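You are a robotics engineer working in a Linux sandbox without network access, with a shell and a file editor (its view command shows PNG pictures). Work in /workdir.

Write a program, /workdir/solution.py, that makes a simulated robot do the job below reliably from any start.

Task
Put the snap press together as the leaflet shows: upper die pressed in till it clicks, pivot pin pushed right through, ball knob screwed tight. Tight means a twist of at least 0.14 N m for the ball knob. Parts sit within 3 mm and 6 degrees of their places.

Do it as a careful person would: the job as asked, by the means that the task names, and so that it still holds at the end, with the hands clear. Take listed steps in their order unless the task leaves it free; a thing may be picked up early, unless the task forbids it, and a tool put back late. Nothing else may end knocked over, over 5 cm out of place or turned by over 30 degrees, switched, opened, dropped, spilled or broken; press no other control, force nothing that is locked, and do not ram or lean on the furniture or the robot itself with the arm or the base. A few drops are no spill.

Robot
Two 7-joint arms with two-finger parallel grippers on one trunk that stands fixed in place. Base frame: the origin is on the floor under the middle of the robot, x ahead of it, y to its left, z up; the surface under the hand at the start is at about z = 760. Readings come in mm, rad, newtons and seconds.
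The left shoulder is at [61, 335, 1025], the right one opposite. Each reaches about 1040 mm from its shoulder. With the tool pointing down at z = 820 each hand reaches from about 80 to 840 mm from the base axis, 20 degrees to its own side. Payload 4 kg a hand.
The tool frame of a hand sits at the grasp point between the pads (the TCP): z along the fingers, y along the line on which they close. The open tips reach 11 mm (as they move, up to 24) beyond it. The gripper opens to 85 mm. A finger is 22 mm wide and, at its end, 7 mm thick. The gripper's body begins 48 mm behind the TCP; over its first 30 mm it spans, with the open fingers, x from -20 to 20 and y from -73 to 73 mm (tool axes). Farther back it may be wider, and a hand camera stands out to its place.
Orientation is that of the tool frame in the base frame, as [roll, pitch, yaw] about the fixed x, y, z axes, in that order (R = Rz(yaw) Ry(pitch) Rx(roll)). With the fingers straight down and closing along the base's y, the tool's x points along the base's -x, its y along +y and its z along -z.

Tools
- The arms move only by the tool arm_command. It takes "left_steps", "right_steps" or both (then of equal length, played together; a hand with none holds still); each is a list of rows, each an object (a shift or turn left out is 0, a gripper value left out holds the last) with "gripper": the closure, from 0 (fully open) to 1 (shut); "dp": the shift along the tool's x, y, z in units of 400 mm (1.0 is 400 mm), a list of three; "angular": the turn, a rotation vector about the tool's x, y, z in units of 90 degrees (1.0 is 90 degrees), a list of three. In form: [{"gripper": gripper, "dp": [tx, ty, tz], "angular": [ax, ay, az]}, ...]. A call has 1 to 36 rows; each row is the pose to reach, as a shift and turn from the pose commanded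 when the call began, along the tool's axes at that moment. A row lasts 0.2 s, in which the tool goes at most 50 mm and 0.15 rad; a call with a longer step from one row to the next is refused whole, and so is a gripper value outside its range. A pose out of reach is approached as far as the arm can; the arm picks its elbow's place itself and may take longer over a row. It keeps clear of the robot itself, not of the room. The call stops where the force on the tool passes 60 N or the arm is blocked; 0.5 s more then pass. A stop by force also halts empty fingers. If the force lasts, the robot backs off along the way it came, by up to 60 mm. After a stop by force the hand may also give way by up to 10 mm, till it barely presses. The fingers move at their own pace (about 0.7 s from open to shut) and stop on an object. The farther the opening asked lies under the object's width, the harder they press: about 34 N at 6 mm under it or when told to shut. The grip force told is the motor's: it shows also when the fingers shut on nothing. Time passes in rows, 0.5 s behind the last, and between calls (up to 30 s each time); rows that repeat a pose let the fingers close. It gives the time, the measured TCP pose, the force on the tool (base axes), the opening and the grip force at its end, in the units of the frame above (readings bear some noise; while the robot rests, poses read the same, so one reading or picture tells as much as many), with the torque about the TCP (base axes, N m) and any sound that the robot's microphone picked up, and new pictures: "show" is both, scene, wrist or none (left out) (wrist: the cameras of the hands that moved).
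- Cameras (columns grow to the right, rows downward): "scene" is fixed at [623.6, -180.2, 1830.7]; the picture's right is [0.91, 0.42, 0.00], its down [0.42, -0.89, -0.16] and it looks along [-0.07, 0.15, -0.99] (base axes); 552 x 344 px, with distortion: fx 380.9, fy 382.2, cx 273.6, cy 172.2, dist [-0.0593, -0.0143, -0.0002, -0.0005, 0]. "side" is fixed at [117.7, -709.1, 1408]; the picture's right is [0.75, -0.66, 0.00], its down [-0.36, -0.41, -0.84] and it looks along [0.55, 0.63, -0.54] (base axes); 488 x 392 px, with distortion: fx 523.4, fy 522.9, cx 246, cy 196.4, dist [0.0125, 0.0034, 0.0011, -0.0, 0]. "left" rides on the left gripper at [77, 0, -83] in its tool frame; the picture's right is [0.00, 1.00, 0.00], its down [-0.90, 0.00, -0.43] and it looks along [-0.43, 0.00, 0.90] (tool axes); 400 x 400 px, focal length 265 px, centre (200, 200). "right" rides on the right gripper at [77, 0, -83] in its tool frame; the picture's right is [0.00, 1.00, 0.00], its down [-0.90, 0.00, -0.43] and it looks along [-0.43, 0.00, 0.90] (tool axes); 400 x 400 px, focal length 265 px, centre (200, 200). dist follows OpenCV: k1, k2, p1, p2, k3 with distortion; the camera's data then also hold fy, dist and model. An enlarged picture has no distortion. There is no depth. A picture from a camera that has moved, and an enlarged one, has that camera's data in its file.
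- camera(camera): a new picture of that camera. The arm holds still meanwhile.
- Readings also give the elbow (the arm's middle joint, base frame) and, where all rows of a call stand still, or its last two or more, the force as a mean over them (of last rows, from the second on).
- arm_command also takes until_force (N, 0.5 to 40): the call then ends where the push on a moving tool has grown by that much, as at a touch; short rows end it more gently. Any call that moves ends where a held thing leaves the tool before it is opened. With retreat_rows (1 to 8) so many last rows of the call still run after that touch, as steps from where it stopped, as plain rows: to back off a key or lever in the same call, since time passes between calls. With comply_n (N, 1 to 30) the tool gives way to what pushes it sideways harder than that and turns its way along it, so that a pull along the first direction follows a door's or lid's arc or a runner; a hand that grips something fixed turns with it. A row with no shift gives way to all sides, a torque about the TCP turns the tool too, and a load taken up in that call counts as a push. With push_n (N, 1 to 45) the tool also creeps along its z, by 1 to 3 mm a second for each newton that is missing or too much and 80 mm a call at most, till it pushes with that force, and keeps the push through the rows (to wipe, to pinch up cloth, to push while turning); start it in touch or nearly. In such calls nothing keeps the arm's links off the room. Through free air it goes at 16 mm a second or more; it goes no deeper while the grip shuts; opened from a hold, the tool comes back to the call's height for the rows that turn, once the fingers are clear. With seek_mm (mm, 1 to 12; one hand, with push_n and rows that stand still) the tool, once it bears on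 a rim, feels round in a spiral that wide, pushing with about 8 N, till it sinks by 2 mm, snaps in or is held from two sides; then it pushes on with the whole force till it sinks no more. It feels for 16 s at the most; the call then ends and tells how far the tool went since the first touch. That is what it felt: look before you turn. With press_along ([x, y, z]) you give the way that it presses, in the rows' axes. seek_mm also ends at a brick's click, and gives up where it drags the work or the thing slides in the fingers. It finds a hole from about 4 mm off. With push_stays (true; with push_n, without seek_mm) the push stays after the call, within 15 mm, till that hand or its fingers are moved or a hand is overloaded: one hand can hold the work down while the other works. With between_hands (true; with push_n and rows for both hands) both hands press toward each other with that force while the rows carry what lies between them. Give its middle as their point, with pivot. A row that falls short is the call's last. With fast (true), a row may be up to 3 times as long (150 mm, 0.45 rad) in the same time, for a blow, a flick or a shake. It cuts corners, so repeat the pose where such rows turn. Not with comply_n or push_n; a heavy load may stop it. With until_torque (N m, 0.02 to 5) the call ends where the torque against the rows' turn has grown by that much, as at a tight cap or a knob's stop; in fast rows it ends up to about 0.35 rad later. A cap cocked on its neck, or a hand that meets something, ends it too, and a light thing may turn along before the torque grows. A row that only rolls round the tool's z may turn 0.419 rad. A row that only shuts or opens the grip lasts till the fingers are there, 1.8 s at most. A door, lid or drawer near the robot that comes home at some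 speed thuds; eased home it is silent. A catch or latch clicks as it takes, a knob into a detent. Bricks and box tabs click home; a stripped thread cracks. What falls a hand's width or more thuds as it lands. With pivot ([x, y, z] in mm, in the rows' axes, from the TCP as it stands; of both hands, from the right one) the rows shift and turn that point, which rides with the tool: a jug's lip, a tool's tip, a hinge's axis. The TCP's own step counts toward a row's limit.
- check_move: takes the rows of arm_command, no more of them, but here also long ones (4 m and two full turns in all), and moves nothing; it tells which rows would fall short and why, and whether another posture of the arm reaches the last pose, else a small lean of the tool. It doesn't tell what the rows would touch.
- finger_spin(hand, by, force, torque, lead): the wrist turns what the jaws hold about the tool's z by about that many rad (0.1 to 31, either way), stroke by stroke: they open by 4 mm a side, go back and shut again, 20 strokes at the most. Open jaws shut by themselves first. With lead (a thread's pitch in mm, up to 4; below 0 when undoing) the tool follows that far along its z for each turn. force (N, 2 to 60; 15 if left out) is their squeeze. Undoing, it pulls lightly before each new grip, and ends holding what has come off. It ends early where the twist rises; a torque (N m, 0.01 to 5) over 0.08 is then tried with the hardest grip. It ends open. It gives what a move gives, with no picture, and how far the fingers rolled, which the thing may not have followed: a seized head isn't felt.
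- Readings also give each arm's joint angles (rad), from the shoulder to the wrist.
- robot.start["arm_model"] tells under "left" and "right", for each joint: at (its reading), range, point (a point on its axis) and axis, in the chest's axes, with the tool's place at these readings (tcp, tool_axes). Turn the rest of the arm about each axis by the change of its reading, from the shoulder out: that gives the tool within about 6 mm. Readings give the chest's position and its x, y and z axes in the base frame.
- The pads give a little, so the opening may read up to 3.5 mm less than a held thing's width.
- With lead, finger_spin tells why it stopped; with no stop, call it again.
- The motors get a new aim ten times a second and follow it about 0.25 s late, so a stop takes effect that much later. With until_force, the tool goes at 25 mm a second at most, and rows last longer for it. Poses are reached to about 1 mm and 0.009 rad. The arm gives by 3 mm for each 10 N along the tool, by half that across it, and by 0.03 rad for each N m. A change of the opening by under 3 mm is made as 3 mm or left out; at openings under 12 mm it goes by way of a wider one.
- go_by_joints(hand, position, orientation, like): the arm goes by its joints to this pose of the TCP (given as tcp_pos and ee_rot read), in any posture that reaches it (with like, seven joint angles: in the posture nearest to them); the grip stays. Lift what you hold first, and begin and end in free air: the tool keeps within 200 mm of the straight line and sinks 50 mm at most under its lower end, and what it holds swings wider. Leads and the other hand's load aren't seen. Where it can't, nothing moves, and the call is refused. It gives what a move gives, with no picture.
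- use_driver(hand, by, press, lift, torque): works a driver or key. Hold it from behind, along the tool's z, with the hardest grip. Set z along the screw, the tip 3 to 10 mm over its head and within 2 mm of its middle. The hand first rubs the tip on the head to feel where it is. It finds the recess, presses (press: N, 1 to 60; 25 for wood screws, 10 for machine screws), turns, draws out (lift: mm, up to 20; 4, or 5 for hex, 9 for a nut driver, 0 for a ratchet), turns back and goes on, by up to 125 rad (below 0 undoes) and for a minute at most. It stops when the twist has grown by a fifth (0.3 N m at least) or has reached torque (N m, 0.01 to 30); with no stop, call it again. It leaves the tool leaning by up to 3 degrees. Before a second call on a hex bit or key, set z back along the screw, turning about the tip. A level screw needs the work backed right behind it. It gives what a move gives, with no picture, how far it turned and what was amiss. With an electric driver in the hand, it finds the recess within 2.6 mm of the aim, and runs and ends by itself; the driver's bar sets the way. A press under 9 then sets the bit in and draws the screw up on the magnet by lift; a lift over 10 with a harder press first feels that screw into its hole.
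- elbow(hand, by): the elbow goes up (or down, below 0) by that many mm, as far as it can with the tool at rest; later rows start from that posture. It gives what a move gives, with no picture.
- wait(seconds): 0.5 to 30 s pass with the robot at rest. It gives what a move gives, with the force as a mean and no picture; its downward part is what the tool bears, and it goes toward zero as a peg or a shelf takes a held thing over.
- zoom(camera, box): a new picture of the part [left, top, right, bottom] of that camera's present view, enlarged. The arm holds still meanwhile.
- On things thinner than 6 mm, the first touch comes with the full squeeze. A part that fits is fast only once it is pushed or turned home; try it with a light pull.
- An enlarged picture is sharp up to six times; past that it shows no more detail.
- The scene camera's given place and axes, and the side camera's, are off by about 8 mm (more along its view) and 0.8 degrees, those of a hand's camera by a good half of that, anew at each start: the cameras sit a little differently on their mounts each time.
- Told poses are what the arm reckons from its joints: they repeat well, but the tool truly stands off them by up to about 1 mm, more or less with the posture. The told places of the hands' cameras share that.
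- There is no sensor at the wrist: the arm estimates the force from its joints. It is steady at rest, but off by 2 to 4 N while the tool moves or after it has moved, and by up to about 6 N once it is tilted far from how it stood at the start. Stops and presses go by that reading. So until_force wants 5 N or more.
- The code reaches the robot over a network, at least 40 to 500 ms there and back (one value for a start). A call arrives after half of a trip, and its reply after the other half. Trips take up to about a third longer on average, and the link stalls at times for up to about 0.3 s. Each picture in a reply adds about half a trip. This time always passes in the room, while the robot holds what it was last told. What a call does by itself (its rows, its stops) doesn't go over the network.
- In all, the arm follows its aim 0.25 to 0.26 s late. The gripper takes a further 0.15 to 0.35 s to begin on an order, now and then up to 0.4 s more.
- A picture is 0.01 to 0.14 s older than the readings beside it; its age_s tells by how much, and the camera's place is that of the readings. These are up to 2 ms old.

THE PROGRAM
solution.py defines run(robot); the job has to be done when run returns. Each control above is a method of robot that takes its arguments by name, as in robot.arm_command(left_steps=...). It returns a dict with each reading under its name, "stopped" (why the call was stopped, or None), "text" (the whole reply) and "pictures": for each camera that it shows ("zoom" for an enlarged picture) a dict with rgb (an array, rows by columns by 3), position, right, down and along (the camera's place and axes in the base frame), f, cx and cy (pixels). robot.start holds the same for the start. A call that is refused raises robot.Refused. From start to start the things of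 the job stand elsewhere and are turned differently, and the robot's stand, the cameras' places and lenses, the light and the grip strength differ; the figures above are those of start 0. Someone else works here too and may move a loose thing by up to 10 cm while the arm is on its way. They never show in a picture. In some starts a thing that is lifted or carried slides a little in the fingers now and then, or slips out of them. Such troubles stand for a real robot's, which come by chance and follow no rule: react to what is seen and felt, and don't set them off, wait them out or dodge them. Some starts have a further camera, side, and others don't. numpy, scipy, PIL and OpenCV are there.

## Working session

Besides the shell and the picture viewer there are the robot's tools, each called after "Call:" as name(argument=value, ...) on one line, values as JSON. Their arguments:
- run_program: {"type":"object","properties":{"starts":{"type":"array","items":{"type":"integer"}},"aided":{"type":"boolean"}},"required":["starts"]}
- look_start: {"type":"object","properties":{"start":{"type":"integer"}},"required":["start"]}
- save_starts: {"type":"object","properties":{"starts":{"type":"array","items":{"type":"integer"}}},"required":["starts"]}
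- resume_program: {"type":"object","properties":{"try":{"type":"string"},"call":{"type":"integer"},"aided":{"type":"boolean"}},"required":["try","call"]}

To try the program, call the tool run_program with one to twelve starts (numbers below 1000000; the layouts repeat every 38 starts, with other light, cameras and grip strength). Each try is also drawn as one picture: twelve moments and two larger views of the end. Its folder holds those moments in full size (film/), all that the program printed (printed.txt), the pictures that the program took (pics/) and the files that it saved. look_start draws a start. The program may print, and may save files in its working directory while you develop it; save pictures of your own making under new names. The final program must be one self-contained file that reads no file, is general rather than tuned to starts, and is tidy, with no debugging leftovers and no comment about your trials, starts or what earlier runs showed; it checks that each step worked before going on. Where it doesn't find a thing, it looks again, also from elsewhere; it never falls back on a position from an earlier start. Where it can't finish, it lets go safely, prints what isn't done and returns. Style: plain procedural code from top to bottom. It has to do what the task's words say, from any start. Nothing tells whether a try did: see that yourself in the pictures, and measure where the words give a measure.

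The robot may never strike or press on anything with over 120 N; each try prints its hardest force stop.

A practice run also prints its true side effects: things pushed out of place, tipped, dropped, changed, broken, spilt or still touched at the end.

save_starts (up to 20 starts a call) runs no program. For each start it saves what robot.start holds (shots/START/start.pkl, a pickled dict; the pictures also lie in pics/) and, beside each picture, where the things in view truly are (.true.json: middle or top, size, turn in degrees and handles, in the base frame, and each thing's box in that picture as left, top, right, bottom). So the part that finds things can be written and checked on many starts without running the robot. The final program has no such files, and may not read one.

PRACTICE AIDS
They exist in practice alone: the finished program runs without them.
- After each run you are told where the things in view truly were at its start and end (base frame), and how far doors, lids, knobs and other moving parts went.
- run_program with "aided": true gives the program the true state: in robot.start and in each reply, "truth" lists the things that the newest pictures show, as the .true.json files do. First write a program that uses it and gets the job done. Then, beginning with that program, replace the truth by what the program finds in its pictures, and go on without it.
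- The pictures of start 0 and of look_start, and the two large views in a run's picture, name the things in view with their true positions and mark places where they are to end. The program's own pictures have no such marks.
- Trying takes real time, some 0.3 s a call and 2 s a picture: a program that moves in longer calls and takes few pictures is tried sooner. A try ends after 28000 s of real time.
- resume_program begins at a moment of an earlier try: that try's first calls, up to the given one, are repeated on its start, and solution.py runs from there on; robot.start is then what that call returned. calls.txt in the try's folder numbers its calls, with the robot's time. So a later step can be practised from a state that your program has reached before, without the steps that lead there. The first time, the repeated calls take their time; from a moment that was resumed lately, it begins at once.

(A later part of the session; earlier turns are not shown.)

```bash
cd /workdir/dev; cat p3a_take.py p3b_see.py | head -330
```

```text
# ---------------------------------------------------------------- taking pictures

WORK_AREA = grid(np.arange(300, 851, 50), np.arange(-400, 401, 50), TABLE)


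def told_pose(picture):
    pose = shift(*picture["position"])
    pose[:3, :3] = Rotation.from_matrix(np.array([picture[key] for key in ("right", "down", "along")]).T).as_matrix()
    return pose


def whole_robot():
    centres, radii = zip(*(body_balls(hand, posture(hand), hand_balls(opening(hand))) for hand in HANDS))
    return np.c_[np.concatenate(centres, 1)[0], np.concatenate(radii)]


def enlarged(camera, box):
    picture = call("zoom", camera=camera, box=[float(edge) for edge in box])["pictures"]["zoom"]
    return {"camera": camera, "told": told_pose(picture), "f": picture["f"], "rgb": picture["rgb"],
            "centre": np.array([picture["cx"], picture["cy"]]), "robot": whole_robot(), "nudge": np.eye(4)}


def eye_of(view):
    return view["told"] @ eyes[view["camera"]] @ view["nudge"]


def pixels(view, points):
    local = placed(inv(eye_of(view)), points)
    return view["centre"] - 0.5 + view["f"] * local[..., :2] / np.maximum(local[..., 2:], 1)


def shoot(hand, points, margin):
    """A picture by the hand's camera that just takes in these points."""
    local = placed(inv(tool(hand) @ CAMERA @ eyes[hand]), points)
    spots = 200 + 265 * local[:, :2] / np.maximum(local[:, 2:], 1)
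    half = np.clip(np.ptp(spots, axis=0).max() / 2 + 265 * margin / max(local[:, 2].mean(), 1), 34, 200)
    middle = np.clip((spots.min(0) + spots.max(0)) / 2, half, 400 - half)
    return enlarged(hand, np.r_[middle - half, middle + half])


def ball_shade(eye, points, balls):
    """How far the line from the eye to each point stays off each ball."""
    rays, centres = points - eye, balls[:, :3] - eye
    lengths = norm(rays, axis=-1, keepdims=True)
    along = rays / lengths @ centres.T
    nearest = np.clip(along, 0, lengths)
    return np.sqrt(np.maximum((centres ** 2).sum(1) - 2 * nearest * along + nearest ** 2, 0)) - balls[:, 3]


def solid_shade(eye, points, piece, skip):
    """Whether a solid hides each point from the eye, not counting the last skip mm."""
    rays = unit(eye - points)
    room, closing = piece["reach"] - 0.15 - points @ piece["normals"].T, rays @ piece["normals"].T
    crossing = room / np.where(abs(closing) < 1e-9, 1e-9, closing)
    enter = np.where(closing <= -1e-9, crossing, skip).max(1)
    leave = np.where(closing > -1e-9, crossing, norm(eye - points, axis=1, keepdims=True)).min(1)
    return leave > enter


def hidden(eye, points, poses, skip, own=None):
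    """Whether any solid but their own hides each of the points from the eye."""
    pieces = [(pose, piece) for name, pose in poses.items() for piece in SHAPES[name]["solids"] if piece is not own]
    balls = np.array([np.r_[(pose @ piece["middle"])[:3], piece["radius"]] for pose, piece in pieces]).reshape(-1, 4)
    shaded = np.zeros(len(points), bool)
    for (pose, piece), near in zip(pieces, (ball_shade(eye, points, balls) < 0).T):
        near = near & ~shaded
        if near.any():
            shaded[near] = solid_shade(placed(inv(pose), [eye])[0], placed(inv(pose), points[near]), piece, skip)
    return shaded


def park(hand):
    """Take the hand out of the other's way and out of the scene camera's view."""
    eye = told_pose(link["pictures"]["scene"])[:3, 3]
    spots = np.array([shift(x, SIDE[hand] * y, z) @ turn("z", angle) @ DOWN
                      for x, y, z in ((340, 480, 1100), (220, 600, 1050), (330, 650, 1020)) for angle in range(0, 360, 60)])
    angles = best_postures(hand, spots[:, None], scene(), robot_balls(hand))[0]
    centres, radii = body_balls(hand, angles, tool_balls(hand))
    shade = [np.mean(ball_shade(eye, WORK_AREA, np.c_[balls, radii]).min(1) < 10) for balls in centres]
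    if norm(spots[:, :3, 3] - tool(hand)[:3, 3], axis=1).min() > 20:
        go_to_best(hand, spots, 30 * np.array(shade))
    arms[hand].setdefault("parked", posture(hand))


def overview(zoom=3):
    """The scene camera's picture of the work area, put together from enlarged ones."""
    whole = call("camera", camera="scene")["pictures"]["scene"]
    height, width = whole["rgb"].shape[:2]
    size = (width * zoom, height * zoom)
    view = {"camera": "scene", "told": told_pose(whole), "f": whole["f"] * zoom, "robot": whole_robot(),
            "centre": np.array([whole["cx"], whole["cy"]]) * zoom, "nudge": np.eye(4)}

    def lens(f, centre):
        return np.array([[f, 0, centre[0] - 0.5], [0, f, centre[1] - 0.5], [0, 0, 1]])

    wide = lens(whole["f"], (whole["cx"], whole["cy"]))
    wide[1, 1] = whole.get("fy", whole["f"])
    maps = cv2.initUndistortRectifyMap(wide, np.array(whole.get("dist", np.zeros(5))), None,
                                       lens(view["f"], view["centre"]), size, cv2.CV_32FC1)
    rgb = cv2.remap(whole["rgb"], *maps, cv2.INTER_CUBIC).astype(np.float32)
    tiles = np.floor(pixels(view, WORK_AREA) / (width, height)).astype(int)
    for column, row in itertools.product(range(zoom), repeat=2):
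        if (tiles == (column, row)).all(1).sum() > 2:
            part = enlarged("scene", np.array([column * width, row * height, (column + 1) * width, (row + 1) * height]) / zoom)
            warp = lens(view["f"], view["centre"]) @ (inv(view["told"]) @ part["told"])[:3, :3] @ inv(lens(part["f"], part["centre"]))
            sharp = cv2.warpPerspective(part["rgb"], warp, size, borderMode=cv2.BORDER_REPLICATE).astype(np.float32)
            inside = cv2.warpPerspective(np.ones((height, width), np.uint8), warp, size, flags=cv2.INTER_NEAREST) > 0
            rgb[inside] = sharp[inside] * np.median((rgb[inside] + 1) / (sharp[inside] + 1), axis=0)
    view["rgb"] = rgb.clip(0, 255).astype(np.uint8)
    return view


def go_and_look(hand, points, distances, slopes=(35, 50, 65, 80), unlike=(), prefer=None):
    """Bring the hand's camera where it sees these points, from another side than the views in unlike."""
    points = np.asarray(points, float)
    middle = points.mean(0)
    cameras = np.array([shift(*middle) @ turn("z", side) @ turn("y", 90 + slope) @ turn("z", roll - 90) @ shift(z=-distance)
                        for side in range(0, 360, 20) for slope in slopes for distance in distances
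                        for roll in (0, 90, 180, 270)])
    poses = cameras @ inv(CAMERA)
    poses = poses[all_postures(hand, poses)[3]]
    other = OTHER[hand]
    centres, radii = body_balls(other, posture(other), hand_balls(opening(other)))
    spots, index = np.unique((poses @ CAMERA)[:, :3, 3].round(1), axis=0, return_inverse=True)
    extra = np.zeros(len(spots))
    for k, eye in enumerate(spots):
        extra[k] = 6 * np.mean(hidden(eye, points, scene(), 25) | (ball_shade(eye, points, np.c_[centres[0], radii]).min(1) < 0))
        for view in unlike:
            apart = degrees_between(unit(middle - eye), unit(middle - eye_of(view)[:3, 3]))
            extra[k] += 4 * max(0, 1 - min(apart, 180 - apart) / 55)
        if prefer is not None:
            extra[k] += prefer(unit(middle - eye))
    return len(poses) > 0 and go_to_best(hand, poses, extra[index.ravel()])


# ---------------------------------------------------------------- finding things by colour

def laid(name, tilt, lift=0.0):
    """The thing tilted so, with its middle over the origin and its lowest point at lift."""
    points = placed(tilt, np.vstack([piece["points"] for piece in SHAPES[name]["solids"]]))
    low, high = points.min(0), points.max(0)
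    return shift(*-(low + high)[:2] / 2, TABLE + lift - low[2]) @ tilt


# For each thing: its colour, and the ways it can rest as (tilt, height, headings to try, how unusual that is).
LOOKS = {
    "leaflet": ("print", [(LEVEL, 0, 60, 0)]),
    "frame": ("green", [(LEVEL, 1.6, 48, 0)]),
    "knob": ("red", [(LEVEL, 26, 1, 0), (LEVEL, 0, 1, 0.05)]),
    "lower die": ("brass", [(LEVEL, 10.5, 1, 0), (LEVEL, 0, 1, 0.02), (DOWN, 0, 1, 0.1), (FLAT, 0, 12, 0.1)]),
    "lever": ("steel", [(LEVEL, 8.2, 90, 0), (LEVEL, 0, 90, 0), (turn("x", 90), 0, 90, 0), (turn("x", -90), 0, 90, 0)]),
    "ram": ("steel", [(turn("z", angle), 6, 1, 0) for angle in (0, 22.5, 45, 67.5)] + [(DOWN, 0, 1, 0.2), (turn("y", 84), 0, 36, 0.1)]),
    "spring": ("dark", [(LEVEL, 0, 1, 0), (FLAT, 0, 12, 0.1)]),
    "pin": ("grey", [(FLAT, 8.7, 36, 0), (turn("y", 82), 0, 36, 0.05), (DOWN, 0, 1, 0.3)]),
    "upper die": ("grey", [(LEVEL, 0, 1, 0), (FLAT, 0, 12, 0.1)]),
}


def ramp(value, low, high):
    return np.clip((value - low) / (high - low), 0, 1)


def colours(view):
    """How far each pixel has each colour, judged against the table's wood."""
    if "colours" not in view:
        logs = np.log(cv2.GaussianBlur(view["rgb"].astype(np.float32), (0, 0), 0.8) + 4)
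        tones = np.dstack([logs[..., 0] - logs[..., 1], logs[..., 1] - logs[..., 2], logs[..., 1]])
        sample, wood = tones[::4, ::4].reshape(-1, 3), np.array([0.22, 0.22, 4.9])
        for _ in range(4):
            like = norm((sample - wood) / (0.12, 0.14, 0.8), axis=1) < 1
            wood = np.median(sample[like], axis=0) if like.mean() > 0.03 else wood
        a, b, light = cv2.split(tones - wood.astype(np.float32))
        green = np.minimum(ramp(b - a, 0.1, 0.25), ramp(-a, 0.06, 0.14))
        steel = np.minimum(ramp(-a - b, 0.18, 0.34), 1 - green)
        dark = ramp(-light, 0.35, 0.8) * ramp(-a - b, -0.25, 0) * (1 - green)
        near_green = ramp(cv2.blur(green, (len(green) // 6,) * 2), 0, 0.02)
        view["colours"] = {
            "green": green, "steel": steel * ramp(light, -0.9, -0.45), "dark": dark, "grey": np.maximum(steel, dark), "red": ramp(a, 0.35, 0.6),
            "brass": ramp(b - a, 0.3, 0.55) * ramp(light, -1.3, -0.8) * ramp(a, -0.3, -0.22),
            "print": np.maximum(steel, green) * near_green,
            "wood": ramp(light, -0.75, -0.45) * ramp(a + b, -0.34, -0.2) * ramp(-abs(a), -0.25, -0.15)}
    return view["colours"]


def draw(size, outlines):
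    mask = np.zeros(size, np.uint8)
    for spots in outlines:
        cv2.fillConvexPoly(mask, cv2.convexHull((spots.clip(-9999, 9999) * 16).astype(np.int32)), 1, shift=4)
    return mask


def grown(mask, by):
    return cv2.distanceTransform(1 - mask, cv2.DIST_L2, 3) <= by


def plan_view(view, picture, middle, reach, z, step):
    """A picture laid out on the level plane at z: rows run along y, columns along x."""
    count = 2 * int(reach / step) + 1
    offsets = (np.arange(count) - count // 2) * step
    spots = pixels(view, np.dstack(np.broadcast_arrays(middle[0] + offsets, middle[1] + offsets[:, None], z)))
    return cv2.remap(picture.astype(np.float32), spots.astype(np.float32), None, cv2.INTER_LINEAR, borderValue=0.4)


def stencil(name, pose, eye, z, step, size):
    """Where the thing would show its colour from the eye, and a band all round it, on the plane at z."""
    def shadow(points):
        return ((eye + (points - eye) * ((z - eye[2]) / (points[:, 2:] - eye[2])))[:, :2]) / step + size // 2

    solids = [placed(pose, piece["points"]) for piece in SHAPES[name]["solids"]]
    whole = draw((size, size), [shadow(points) for points in solids])
    core = whole
    if LOOKS[name][0] == "steel":
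        core = draw((size, size), [shadow(points[points[:, 2] > points[:, 2].mean() + 0.1]) for points in solids])
    return core / core.sum(), (band := grown(whole, 9 / step) & ~grown(whole, 2 / step)) / band.sum()


def table_top(view):
    """Where a wide view shows the table, but for large things of paper or cloth on it."""
    light = cv2.GaussianBlur(np.log(view["rgb"][..., 1] + np.float32(4)), (0, 0), 1.5)
    even = (np.hypot(*np.gradient(light)) < 0.025) & (colours(view)["wood"] > 0.5)
    labels = cv2.connectedComponents(cv2.erode(even.astype(np.uint8), np.ones((3, 3))))[1]
    largest = 1 + np.bincount(labels.ravel(), np.exp(4 * light.ravel()), 2)[1:].argmax()
    pixel = (eye_of(view)[2, 3] - TABLE) / view["f"]
    large = grown((~grown((colours(view)["grey"] < 0.5).astype(np.uint8), 28 / pixel)).astype(np.uint8), 45 / pixel)
    return grown(draw(light.shape, [np.argwhere(labels == largest)[:, ::-1].reshape(-1, 2)]), 12 / pixel) & ~large


def uncovered(view, others):
    """Where the view shows none of these things, given as (name, pose)."""
    return ~grown(draw(view["rgb"].shape[:2], [pixels(view, placed(pose, piece["points"])) for name, pose in others
                                               for piece in SHAPES[name]["solids"] if name in LOOKS]), 4)


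def candidates(name, view, middle, reach, free):
    """The likeliest (score, pose) for each way that the thing may rest within reach of middle."""
    colour, rests = LOOKS[name]
    own, against = colours(view)[colour] * free, colours(view)[colour] * np.where(free, 1, 0.4)
    eye = eye_of(view)[:3, 3] - (*middle[:2], 0)
    found = []
    for tilt, lift, headings, unusual in rests:
        rest = laid(name, tilt, lift)
        points = placed(rest, np.vstack([piece["points"] for piece in SHAPES[name]["solids"]]))
        z = np.quantile(points[:, 2], 1 if colour == "steel" else 0.5)
        radius = norm(points[:, :2], axis=1).max() + np.ptp(points[:, 2]) * norm(eye[:2]) / (eye[2] - points[:, 2].max()) + 12
        step = max(1, (reach + radius) / 300, np.ptp(points, axis=0).min() / 30)
        plans = [plan_view(view, picture, middle, reach + radius, z, step) for picture in (own, against)]
        best = []
        for angle in np.arange(headings) * 360 / headings:
            pose = turn("z", angle) @ rest
            core, band = stencil(name, pose, eye, z, step, 2 * int(radius / step) + 1)
            scores = (cv2.matchTemplate(plans[0], core.astype(np.float32), cv2.TM_CCORR)
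                      - cv2.matchTemplate(plans[1], band.astype(np.float32), cv2.TM_CCORR))
            _, score, _, spot = cv2.minMaxLoc(scores)
            best.append((score - unusual, shift(*(middle[:2] + (np.array(spot) - len(scores) // 2) * step)) @ pose))
        first = int(np.argmax([score for score, _ in best]))
        opposite = [best[(first + headings // 2 + k) % headings] for k in (-1, 0, 1)]
        found += [best[first], max(opposite, key=lambda entry: entry[0])][:headings]
    return sorted(found, key=lambda entry: -entry[0])


# ---------------------------------------------------------------- fitting shapes to edges

def twist(change):
    pose = spin(np.radians(change[3:]))
    pose[:3, 3] = change[:3]
    return pose


def outline(name, poses, view, spacing=5):
    """Points on those edges of the thing that this view should show, and the edges' directions there."""
    pose, eye = poses[name], eye_of(view)[:3, 3]
    loops = []
    for piece in SHAPES[name]["solids"]:
        points = placed(pose, piece["points"])
        loops.append((points[cv2.convexHull(pixels(view, points).astype(np.float32), returnPoints=False)[:, 0]], piece))
    for line, facing in SHAPES[name]["lines"]:
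        points = placed(pose, line)
        if unit(eye - points[0]) @ pose[:3, :3] @ facing > 0.15:
            loops.append((points, None))
    points, ways = [], []
    for loop, own in loops:
        sides = np.roll(loop, -1, 0) - loop
        lengths = norm(pixels(view, loop + sides) - pixels(view, loop), axis=1).clip(1e-6, 2000)
        at = np.interp(np.arange(spacing / 2, lengths.sum(), spacing), np.r_[0, lengths.cumsum()], np.arange(len(loop) + 1))
        side = at.astype(int)
        spots = loop[side] + (at % 1)[:, None] * sides[side]
        seen = (abs(pixels(view, spots) / view["rgb"].shape[1::-1] - 0.5) < 0.485).all(1)
        for piece in SHAPES[name]["solids"]:
            if own is not None and piece is not own:
                seen[seen] = (placed(inv(pose), spots[seen]) @ piece["normals"].T - piece["reach"]).max(1) > 0.3
        seen[seen] = ~hidden(eye, spots[seen], poses, 1.5, own)
        points.append(spots[seen])
        ways.append(unit(sides[side][seen]))
    points, ways = np.vstack(points), np.vstack(ways)
    balls = view["robot"][norm(view["robot"][:, :3] - eye, axis=1) > view["robot"][:, 3] + 12]
    seen = ball_shade(eye, points, balls).min(1) > 1
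    return points[seen], ways[seen]


def across(view, points, ways):
    """The edges' places in the picture, their normals there, and the size of a pixel at them."""
    spots = pixels(view, points)
    normals = unit((pixels(view, points + 0.1 * ways) - spots)[:, ::-1] * (1, -1))
    return spots, normals, placed(inv(eye_of(view)), points)[:, 2] / view["f"]


def edge_maps(view):
    """The picture's tones, its grain, and for eight directions the fifths of pixels to the next edge and the next strong one."""
    if "edges" not in view:
        tones = cv2.GaussianBlur(np.sqrt(view["rgb"].astype(np.float32) * 255), (0, 0), 0.8)
        dx, dy = (cv2.Sobel(tones, cv2.CV_32F, *order) for order in ((1, 0), (0, 1)))
        angle = np.arctan2(2 * (dx * dy).sum(2), (dx * dx - dy * dy).sum(2)) / 2
        size = np.sqrt((dx * dx + dy * dy).sum(2))
        grain = max(float(np.median(size)), 4.0)
        edges = cv2.Canny(*((size * f(angle)).astype(np.int16) for f in (np.cos, np.sin)), 2.2 * grain, 3.5 * grain, L2gradient=True) > 0
        gaps = np.zeros((2, 8, *size.shape), np.uint8)
        for (level, kept), k in itertools.product(enumerate((edges, edges & (size > 7 * grain))), range(8)):
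            blank = ~(kept & (np.cos(2 * angle - k * np.pi / 4) > 0.68))
            gaps[level, k] = (5 * cv2.distanceTransform(blank.astype(np.uint8), cv2.DIST_L2, 3) + 0.5).clip(0, 255)
        view["edges"] = tones, grain / 8, gaps
    return view["edges"]


def direction_of(normals):
    return np.round(np.arctan2(normals[:, 1], normals[:, 0]) * 8 / np.pi).astype(int) % 8


def edge_gaps(view, spots, normals):
```

```bash
cd /workdir/dev; cat p3a_take.py p3b_see.py | tail -n +331; cat p3c_find.py
```

```text
    gaps = edge_maps(view)[2]
    spots = np.clip(spots + 0.5, 0, np.array(gaps.shape[:1:-1]) - 1).astype(int)
    return gaps[:, direction_of(normals), spots[..., 1], spots[..., 0]] / np.float32(5)


def nearest_edges(view, spots, normals, reach):
    """How far along its normal the edge next to each spot lies, and how clear that edge is."""
    tones, grain, _ = edge_maps(view)
    steps = np.arange(-reach - 1, reach + 1.01, 0.5)
    rays = spots[:, None] + steps[:, None] * normals[:, None]
    profile = sum(cv2.remap(tones, (rays + side * normals[:, None, ::-1] * (1, -1)).astype(np.float32), None,
                            cv2.INTER_CUBIC, borderMode=cv2.BORDER_REPLICATE) for side in (-1.5, 0, 1.5)) / 3
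    slope = norm(profile[:, 2:] - profile[:, :-2], axis=2)
    before, at, after = slope[:, :-2], slope[:, 1:-1], slope[:, 2:]
    peaks = at * (at >= before) * (at >= after)
    best = np.arange(len(spots)), (peaks * np.exp(-(steps[2:-2] / reach) ** 2)).argmax(1)
    fine = (before - after)[best] / (2 * (before - 2 * at + after)[best] - 1e-9)
    return steps[2:-2][best[1]] + 0.5 * fine.clip(-1, 1), ramp(peaks[best], 1.2 * grain, 4 * grain)


def support(name, poses, view):
    """The share of the thing's outline that the view bears out, and the length of that outline in mm."""
    points, ways = outline(name, poses, view)
    if len(points) < 8:
        return 0.0, 0.0
    spots, normals, sizes = across(view, points, ways)
    return float(np.mean(edge_gaps(view, spots, normals)[0] < 1 + 0.4 / sizes)), 5 * sizes.sum()


def borne_out(name, poses, views):
    """The share of the thing's outline that the views bear out together, and the length of that outline."""
    shares, lengths = np.array([support(name, poses, view) for view in views]).T
    return shares @ lengths / (lengths.sum() + 5), lengths.sum()


def snap(name, poses, views, axes, spread):
    """The pose, within about the spread along and about the axes, whose outline best meets the edges."""
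    seen = []
    for view in views:
        points, ways = outline(name, poses, view, 8)
        if len(points):
            spots, normals, sizes = across(view, points, ways)
            rates = [pixels(view, placed(axes @ twist(change) @ inv(axes), points)) - spots for change in np.eye(6)]
            seen.append((view, spots, normals, sizes, np.reshape(rates, (6, -1))))
    if not seen:
        return poses[name]
    tries = np.r_[np.zeros((1, 6)), chance.normal(0, 1, (1500, 6))]
    for blur, scatter in ((2.0, 0.45), (1.4, 0.25), (1.0, 0.12), (0.7, 0.06), (0.5, 0)):
        meets = [np.exp(-0.5 * (edge_gaps(view, spots + (tries * spread @ rates).reshape(len(tries), -1, 2), normals)
                                / np.maximum(blur / sizes, 1)) ** 2).mean(0) for view, spots, normals, sizes, rates in seen]
        best = tries[np.argsort(0.004 * (tries ** 2).sum(1) - np.hstack(meets).mean(1))[:30]]
        tries = np.r_[best, np.repeat(best, 20, 0) + chance.normal(0, scatter, (600, 6))]
    return axes @ twist(best[0] * spread) @ inv(axes) @ poses[name]


def fit(views, poses, free, reaches=(2.5, 1.5, 0.8, 0.6), calibrate=False):
    """Refine the poses of the free things (name -> axes, spread, expected pose), and the views' cameras."""
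    poses = dict(poses)
    cameras = [views[0]["camera"]] if calibrate else []
    spreads = np.concatenate([spread for _, spread, _ in free.values()] + [NUDGE] * len(views) + [MOUNTING] * calibrate)

    def amount(pose):
        return np.r_[pose[:3, 3], np.degrees(rotation_of(pose))]

    def rates(axes, points, normals):
        local = normals @ axes[:3, :3]
        return np.c_[local, np.radians(np.cross(placed(inv(axes), points), local))]

    for reach in reaches:
        rows, errors, weights = [np.zeros((0, len(spreads)))], [[]], [[]]
        for (k, (name, (axes, _, _))), (v, view) in itertools.product(enumerate(free.items()), enumerate(views)):
            points, ways = outline(name, poses, view)
            if len(points) > 3:
                spots, normals, sizes = across(view, points, ways)
                offsets, clear = nearest_edges(view, spots, normals, max(2, round(reach / np.median(sizes))))
                eye = eye_of(view)
                normals = np.c_[normals, -(normals * (spots + 0.5 - view["centre"])).sum(1) / view["f"]] @ eye[:3, :3].T
                row = np.zeros((len(points), len(spreads) // 6, 6))
                row[:, k] = rates(axes, points, normals)
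                row[:, len(free) + v] = -rates(eye, points, normals)
                if calibrate:
                    row[:, -1] = row[:, len(free) + v]
                rows.append(row.reshape(len(points), -1))
                errors.append(offsets * sizes)
                weights.append(clear / (0.3 + sizes) ** 2)
        rows, errors, weights = np.vstack(rows), np.concatenate(errors), np.concatenate(weights)
        present = np.concatenate([amount(inv(axes) @ poses[name] @ inv(expected) @ axes) for name, (axes, _, expected) in free.items()]
                                 + [amount(view["nudge"]) for view in views] + [amount(eyes[camera]) for camera in cameras])
        change = np.zeros(len(spreads))
        for _ in range(8):
            weighted = rows.T * (weights / (1 + ((errors - rows @ change) / (0.3 * reach)) ** 2))
            change = np.linalg.solve(weighted @ rows + np.diag(spreads ** -2.0), weighted @ errors - present / spreads ** 2)
        moves = iter([twist(part) for part in change.reshape(-1, 6)])
        for name, (axes, _, _) in free.items():
            poses[name] = axes @ next(moves) @ inv(axes) @ poses[name]
        for view in views:
            view["nudge"] = view["nudge"] @ next(moves)
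        for camera in cameras:
            eyes[camera] = eyes[camera] @ next(moves)
    return poses


NUDGE = np.array([0.6, 0.6, 0.6, 0.1, 0.1, 0.1])
MOUNTING = np.array([5, 5, 7, 0.5, 0.5, 0.5])
STANDING = np.array([6, 6, 0.5, 0.1, 0.1, 6])
LYING = np.array([4, 4, 4, 4, 4, 8])
FALLEN = np.array([3, 3, 3, 12, 12, 12])
ASKEW = np.array([4, 4, 5, 0.7, 0.7, 0.5])


def refined(name, pose, views, known, spread):
    """The thing's pose from a rough one."""
    axes = shift(*middle_of(name, pose)) @ turn("z", heading(pose))
    squares = placed(inv(axes), corners(name, pose)) ** 2
    radii = np.sqrt((squares.sum(1, keepdims=True) - squares).max(0))
    spread = np.r_[spread[:3], np.minimum(spread[3:], np.degrees(6 / radii))]
    poses = {**known, name: pose}
    for part in (1, 0.6, 0.3):
        poses[name] = snap(name, poses, views, axes, spread * part)
    return fit(views, poses, {name: (axes, spread, pose)})[name]


def recognise(name, views, middle, reach, known, guesses=()):
    """The thing's pose within reach of middle and how well the newest view bears it out, or None."""
    best, most = None, 0
    known = {other: pose for other, pose in known.items() if other != name}
    found = candidates(name, views[-1], middle, reach, uncovered(views[-1], known.items()))
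    likely = [(score, rough) for score, rough in found[:5] if score > max(0.15, found[0][0] - 0.3)]
    for score, rough in likely + [(max(found[0][0] - 0.1, 0), guess) for guess in guesses]:
        spread = STANDING if rough[2, 2] > 0.999 and name != "lever" else LYING
        copies = [dict(view) for view in views]
        pose = refined(name, rough, copies, known, spread)
        shares, lengths = np.array([support(name, {**known, name: pose}, view) for view in copies]).T
        merit = ((shares - 0.4) * lengths).sum() * (score + 0.5)
        if merit > most:
            best, most = (pose, shares[-1]), merit
    return best


def scan(name, views, poses, offsets, count):
    """Of all these poses, each moved by all the offsets, a few unlike ones whose outlines best meet the views' edges."""
    middle = np.mean([middle_of(name, pose) for pose in poses], axis=0)
    scores = np.zeros((len(poses), len(offsets)), np.float32)
    for view in views:
        pixel = norm(middle - eye_of(view)[:3, 3]) / view["f"]
        step = max(1, int(1.6 / pixel))
        near = np.exp(-0.5 * (edge_maps(view)[2][..., ::step, ::step] * np.float32(pixel / 5 / 2)) ** 2).mean(0)
        near = np.array([layer - 0.6 * cv2.GaussianBlur(layer, (0, 0), 8 / pixel / step) for layer in near])
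        moves = np.round((pixels(view, middle + offsets) - pixels(view, middle[None])) / step).clip(-200, 200).astype(int)
        moves, index = np.unique(moves, axis=0, return_inverse=True)
        near = np.pad(near, ((0, 0), (201, 201), (201, 201)))
        plain = {**view, "robot": view["robot"][view["robot"][:, 3] > 20]}
        for k, pose in enumerate(poses):
            points, ways = outline(name, {name: pose}, plain, 3 / pixel)
            if len(points) > 8:
                spots, normals, _ = across(view, points, ways)
                columns, rows = (np.round(spots / step).astype(int) + 201).T
                starts = np.ravel_multi_index((direction_of(normals), rows, columns), near.shape)
                scores[k] += near.take(starts[:, None] + moves @ (1, near.shape[2])).mean(0)[index.ravel()]
    picks, ends = [], corners(name, LEVEL) * ((1, 1, 1) if name in ("lever", "rest") else UP)
    for k in np.argsort(-scores.max(1)):
        pose = shift(*offsets[scores[k].argmax()]) @ poses[k]
        if len(picks) < count and all(abs(placed(pose - other, ends)).max() > 6 for other in picks):
            picks.append(pose)
    return picks


def attitudes(name):
    """Turns that between them cover every way in which the part may lie."""
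    count = int(np.clip(np.ptp(corners(name, LEVEL), axis=0).max() ** 2 / 22, 80, 600))
    rolls = {"lever": [turn("z", angle) @ FLAT for angle in (0, 90, 180, 270)], "ram": [LEVEL, turn("z", 45)]}.get(name, [LEVEL])
    return [turn("z", 137.5 * k) @ turn("y", np.degrees(np.arccos(1 - 2 * k / (count - 1)))) @ roll for k in range(count) for roll in rolls]


def tint(name, pose, view):
    """How much more of the part's colour shows inside its outline than round about."""
    whole = draw(view["rgb"].shape[:2], [pixels(view, placed(pose, piece["points"])) for piece in SHAPES[name]["solids"]])
    band = grown(whole, 5 * view["f"] / norm(pose[:3, 3] - eye_of(view)[:3, 3])) & (whole == 0)
    colour = colours(view)[LOOKS[name][0]]
    return (colour * whole).sum() / (whole.sum() + 1) - 0.5 * (colour * band).sum() / (band.sum() + 1)


def recognise_fallen(name, views, middle, reach, known, guesses=()):
    """The pose of a part that may lie or lean in any way within reach of middle, and how well the views bear it out."""
    known = {other: pose for other, pose in known.items() if other != name}
    poses = [shift(*middle[:2]) @ laid(name, attitude, 12) for attitude in attitudes(name)]
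    steps = np.arange(-reach, reach + 1, 2.0)
    best, most = None, 0
    for rough in scan(name, views, poses, grid(steps, steps, np.arange(-12, 17, 2.0)), 10) + list(guesses):
        copies = [dict(view) for view in views]
        pose = refined(name, refined(name, rough, copies, known, FALLEN), copies, known, FALLEN / 2)
        share, length = borne_out(name, {**known, name: pose}, copies)
        merit = (share - 0.4) * length ** 0.5 * (np.mean([tint(name, pose, view) for view in views]) + 0.3)
        if share > 0.4 and merit > most:
            best, most = (pose, share), merit
    return best


def find_holders(view):
    """Add the rack and the cradle, which are told by the parts that rest in them."""
    if "pin" in things and things["pin"][2, 3] > TABLE + 13:
        things["cradle"] = shift(*things["pin"][:2, 3], TABLE) @ turn("z", heading(things["pin"] @ FLAT)) @ shift(x=21)
    racks = [shift(*things[name][:2, 3], TABLE) @ turn("z", angle) @ shift(x=45)
             for name, height in (("ram", 6), ("knob", 26)) if name in things and abs(things[name][2, 3] - TABLE - height) < 3
             for angle in range(0, 360, 6)]
    if racks:
        def merit(rack):
            holes = placed(rack, grid((-45, 0, 45), 0, 0))[:, :2]
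            parts = [things[name][:2, 3] for name in ("ram", "knob", "lower die") if name in things]
            return ramp(cdist(holes, parts).min(1), 15, 0).sum() + support("rack", {**things, "rack": rack}, view)[0]
        things["rack"] = refined("rack", max(racks, key=merit), [dict(view)], things, STANDING / 2)


def calibrate(views):
    """Correct a camera's mounting from its views of the frame; gives the frame's pose."""
    return fit(views, things, {"frame": (things["frame"], STANDING * (5, 5, 0.3, 0.3, 0.3, 1), things["frame"])},
               (1.5, 1, 1, 0.8, 0.6), calibrate=True)["frame"]


def align(view, poses, rough, spread):
    """Nudge the view's camera so that the frame, which shows at about the rough pose, shows in its place."""
    seen = refined("frame", rough, [view], poses if rough is poses["frame"] else {}, spread)
    view["nudge"] = view["nudge"] @ inv(eye_of(view)) @ poses["frame"] @ inv(seen) @ eye_of(view)
    return support("frame", poses, view)[0] > 0.55


def sight_frame(view):
    """Find the frame in a view whose camera may be far off, and align the view with it; gives whether that worked."""
    found = recognise("frame", [view], middle_of("frame", things["frame"]), 45, {})
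    return found is not None and align(view, things, found[0], ASKEW)


# ---------------------------------------------------------------- finding and measuring the parts

# How far a pose may be off, in mm along and degrees about its axes.
FIRM = np.array([1.5, 1.5, 0.3, 0.1, 0.1, 0.4])
GRIPPED = np.array([3, 0.8, 3, 2, 7, 2])
SEATED = np.array([1.5, 1.5, 2.5, 1.5, 1.5, 1.5])
HINGED = np.array([1.5, 1.2, 0.6, 0.5, 0.5, 1.2])
CLOSE_UP = {"distances": (190, 260), "slopes": (12, 25, 40, 60)}


def spot(name, view, ruled_out=()):
    """The thing's likeliest pose in a wide view, or None."""
    if "top" not in view:
        view["top"] = table_top(view)
    known = {other: pose for other, pose in scene([name]).items() if name != "frame" or other not in fitted}
    free = uncovered(view, [*known.items(), *((name, pose) for pose in ruled_out)]) & (view["top"] | (name == "leaflet"))
    rough = candidates(name, view, np.array([650, 0]), 450, free)[0][1]
    found = recognise(name, [view], middle_of(name, rough), 60 if name in ("leaflet", "frame") else 15, known)
    return found and found[0]


def survey(view, names):
    """Place these things, and their holders, by the scene camera's view."""
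    for name in names:
        things.pop(name, None)
    for name in names:
        if (pose := spot(name, view)) is not None:
            things[name] = pose
    find_holders(view)


def loose_parts():
    return [name for name in LOOKS if name in SEATS and name not in fitted and name not in [part[0] for part in held.values()]]


def look(points, margin, views=(), distances=(220, 290), slopes=(40, 55, 70, 85), hands=HANDS):
    """A view of the points from another side than the given views, by a hand that can get there, or None."""
    for hand in sorted(hands, key=lambda hand: (hand in held, norm(arms[hand]["shoulder"] - points.mean(0)))):
        if len(hands) > 1:
            park(OTHER[hand])
        if go_and_look(hand, points, distances, slopes, views):
            return shoot(hand, points, margin)
    return None


def sweep():
    """Views of the whole work area by the hands' cameras."""
    for y, x in itertools.product((0, -300, 300), (440, 720)):
        if view := look(grid((x - 20, x + 20), (y - 20, y + 20), TABLE), 190, (), (430, 500), (62, 75, 88)):
            yield view


def clear_overview():
    for hand in HANDS:
        park(hand)
    return overview()


def find_frame(whole):
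    """Place the frame by the scene camera's view or, failing that, by the hands' cameras."""
    for view in itertools.chain([whole], sweep()):
        pose = spot("frame", view)
        if pose is not None and support("frame", {"frame": pose}, view)[0] > 0.45:
            things["frame"] = pose
            return
    raise Setback("the frame was not found")


def calibrate_hand(hand):
    """Correct the told place of the hand's camera by views of the frame from afar and from near."""
    tried, sights = [], []
    for _ in range(6):
        if len(sights) < 3 and (view := look(corners("frame", things["frame"])[::5], 5, tried, (300, 380), (35, 50, 65, 80), [hand])):
            tried.append(view)
            sights += [view] * sight_frame(view)
    if not sights:
        raise Setback(f"the {hand} camera doesn't see the frame")
    things["frame"] = calibrate(sights)
    for _ in range(2):
        head = placed(things["frame"], grid((-20, 60), (-20, 20), (115, 165)))
        view = look(head, 50, sights[3:], (150, 190), (20, 35, 50, 65), [hand])
        if view and align(view, things, things["frame"], ASKEW / 2):
            sights.append(view)
    things["frame"] = calibrate(sights)
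    park(hand)


def get_bearings():
    """Find the frame and all round it, and use the frame to correct the cameras' told places."""
    whole = clear_overview()
    survey(whole, list(LOOKS))
    if "frame" not in things or support("frame", things, whole)[0] < 0.45:
        find_frame(whole)
    for hand in HANDS:
        calibrate_hand(hand)
    if sight_frame(whole):
        eyes["scene"], whole["nudge"] = eyes["scene"] @ whole["nudge"], LEVEL
    survey(whole, ["leaflet"] + loose_parts())
    link["places"] = np.array([middle_of(name, things[name])[:2] for name in things if name != "leaflet"])


def examine(name, pose, reach):
    """Look for the part near this pose from two sides; if it is there, note its pose and those of its neighbours."""
    views = []
    for margin, within in ((55, reach), (45, 12)):
        views += filter(None, [look(corners(name, pose), margin, views)])
        found = views and recognise(name, views, middle_of(name, pose), within, scene(), [pose])
        if not found or found[1] < 0.45:
            return False
        pose = found[0]
    things[name] = pose
    for other in loose_parts():
        if other in things and other not in (name, "lever") and norm(things[other][:2, 3] - pose[:2, 3]) < 60:
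            things[other] = refined(other, things[other], views, scene([other]), STANDING / 3)
    return True


def locate(name):
    """Find the part: where it was last seen, else by the scene camera, else by the hands' cameras."""
    if name in things and examine(name, things[name], 18):
        return
    whole, ruled_out = clear_overview(), []
    survey(whole, loose_parts())
    things.pop(name, None)
    for view in itertools.chain([whole] * 3, sweep()):
        if (pose := spot(name, view, ruled_out)) is not None:
            things[name] = pose
            if examine(name, pose, 40):
                return
            ruled_out.append(things.pop(name))
    raise Setback(f"the {name} was not found")


def measure(name, expected, axes, spread, views):
    """The pose of a part near the press, found together with the frame's, or None if it isn't about there."""
    poses = {**scene(), name: expected}
    free = {"frame": (things["frame"], FIRM, things["frame"])}
    if name == "knob" and "lever" in fitted:
        free["lever"] = poses["lever"], HINGED, poses["lever"]
    for base, (origin, play, _) in free.items():
        poses[base] = snap(base, poses, views, origin, 1.3 * play)
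    for view in views:
        share, length = support("frame", poses, view)
        if share < 0.65 and length > 80:
            align(view, poses, poses["frame"], ASKEW * (0.5, 0.5, 0.4, 0.3, 0.3, 0.4))
    poses = fit(views, poses, free, (1.5, 1))
    share, length = borne_out("frame", poses, views)
    if share < 0.42 and length > 200:
        raise Setback("the frame isn't where it was")
    for wider in (1, 2.5):
        poses[name] = expected
        for part in (1, 0.6, 0.3):
            poses[name] = snap(name, poses, views, axes, spread * wider * part)
        poses = fit(views, poses, {**free, name: (axes, spread * wider, expected)}, (1.5, 1, 0.7, 0.5))
        if borne_out(name, poses, views)[0] > 0.65 - wider / 20:
            things["frame"] = poses["frame"]
            if "lever" in free:
                fitted["lever"] = inv(poses["frame"]) @ poses["lever"]
            return poses[name]
    return None


def measure_held(hand, views):
    """Correct the held part's pose in the hand by these views; gives whether they show it."""
    name, carried, width = held[hand]
    pose = measure(name, tool(hand) @ carried, tool(hand) @ shift(z=tip(width) - 7), GRIPPED, views)
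    if pose is not None:
        held[hand] = name, inv(tool(hand)) @ pose, width
    return pose is not None


def as_told(view, pose):
    """A pose found with this view, as the arm that took the view reckons it."""
    return view["told"] @ eyes[view["camera"]] @ inv(eye_of(view)) @ pose


def last_look(hand, name):
    """The part's pose as this hand reckons it, seen just before the hand goes for it."""
    view = shoot(hand, corners(name, scene()[name]), 20)
    pose = refined(name, scene()[name], [view], scene([name]), FIRM * (1, 1, 1.5, 1, 1, 2))
    if support(name, {**scene(), name: pose}, view)[0] < 0.4:
        raise Setback(f"the {name} is no longer where it was")
    return as_told(view, pose)
```

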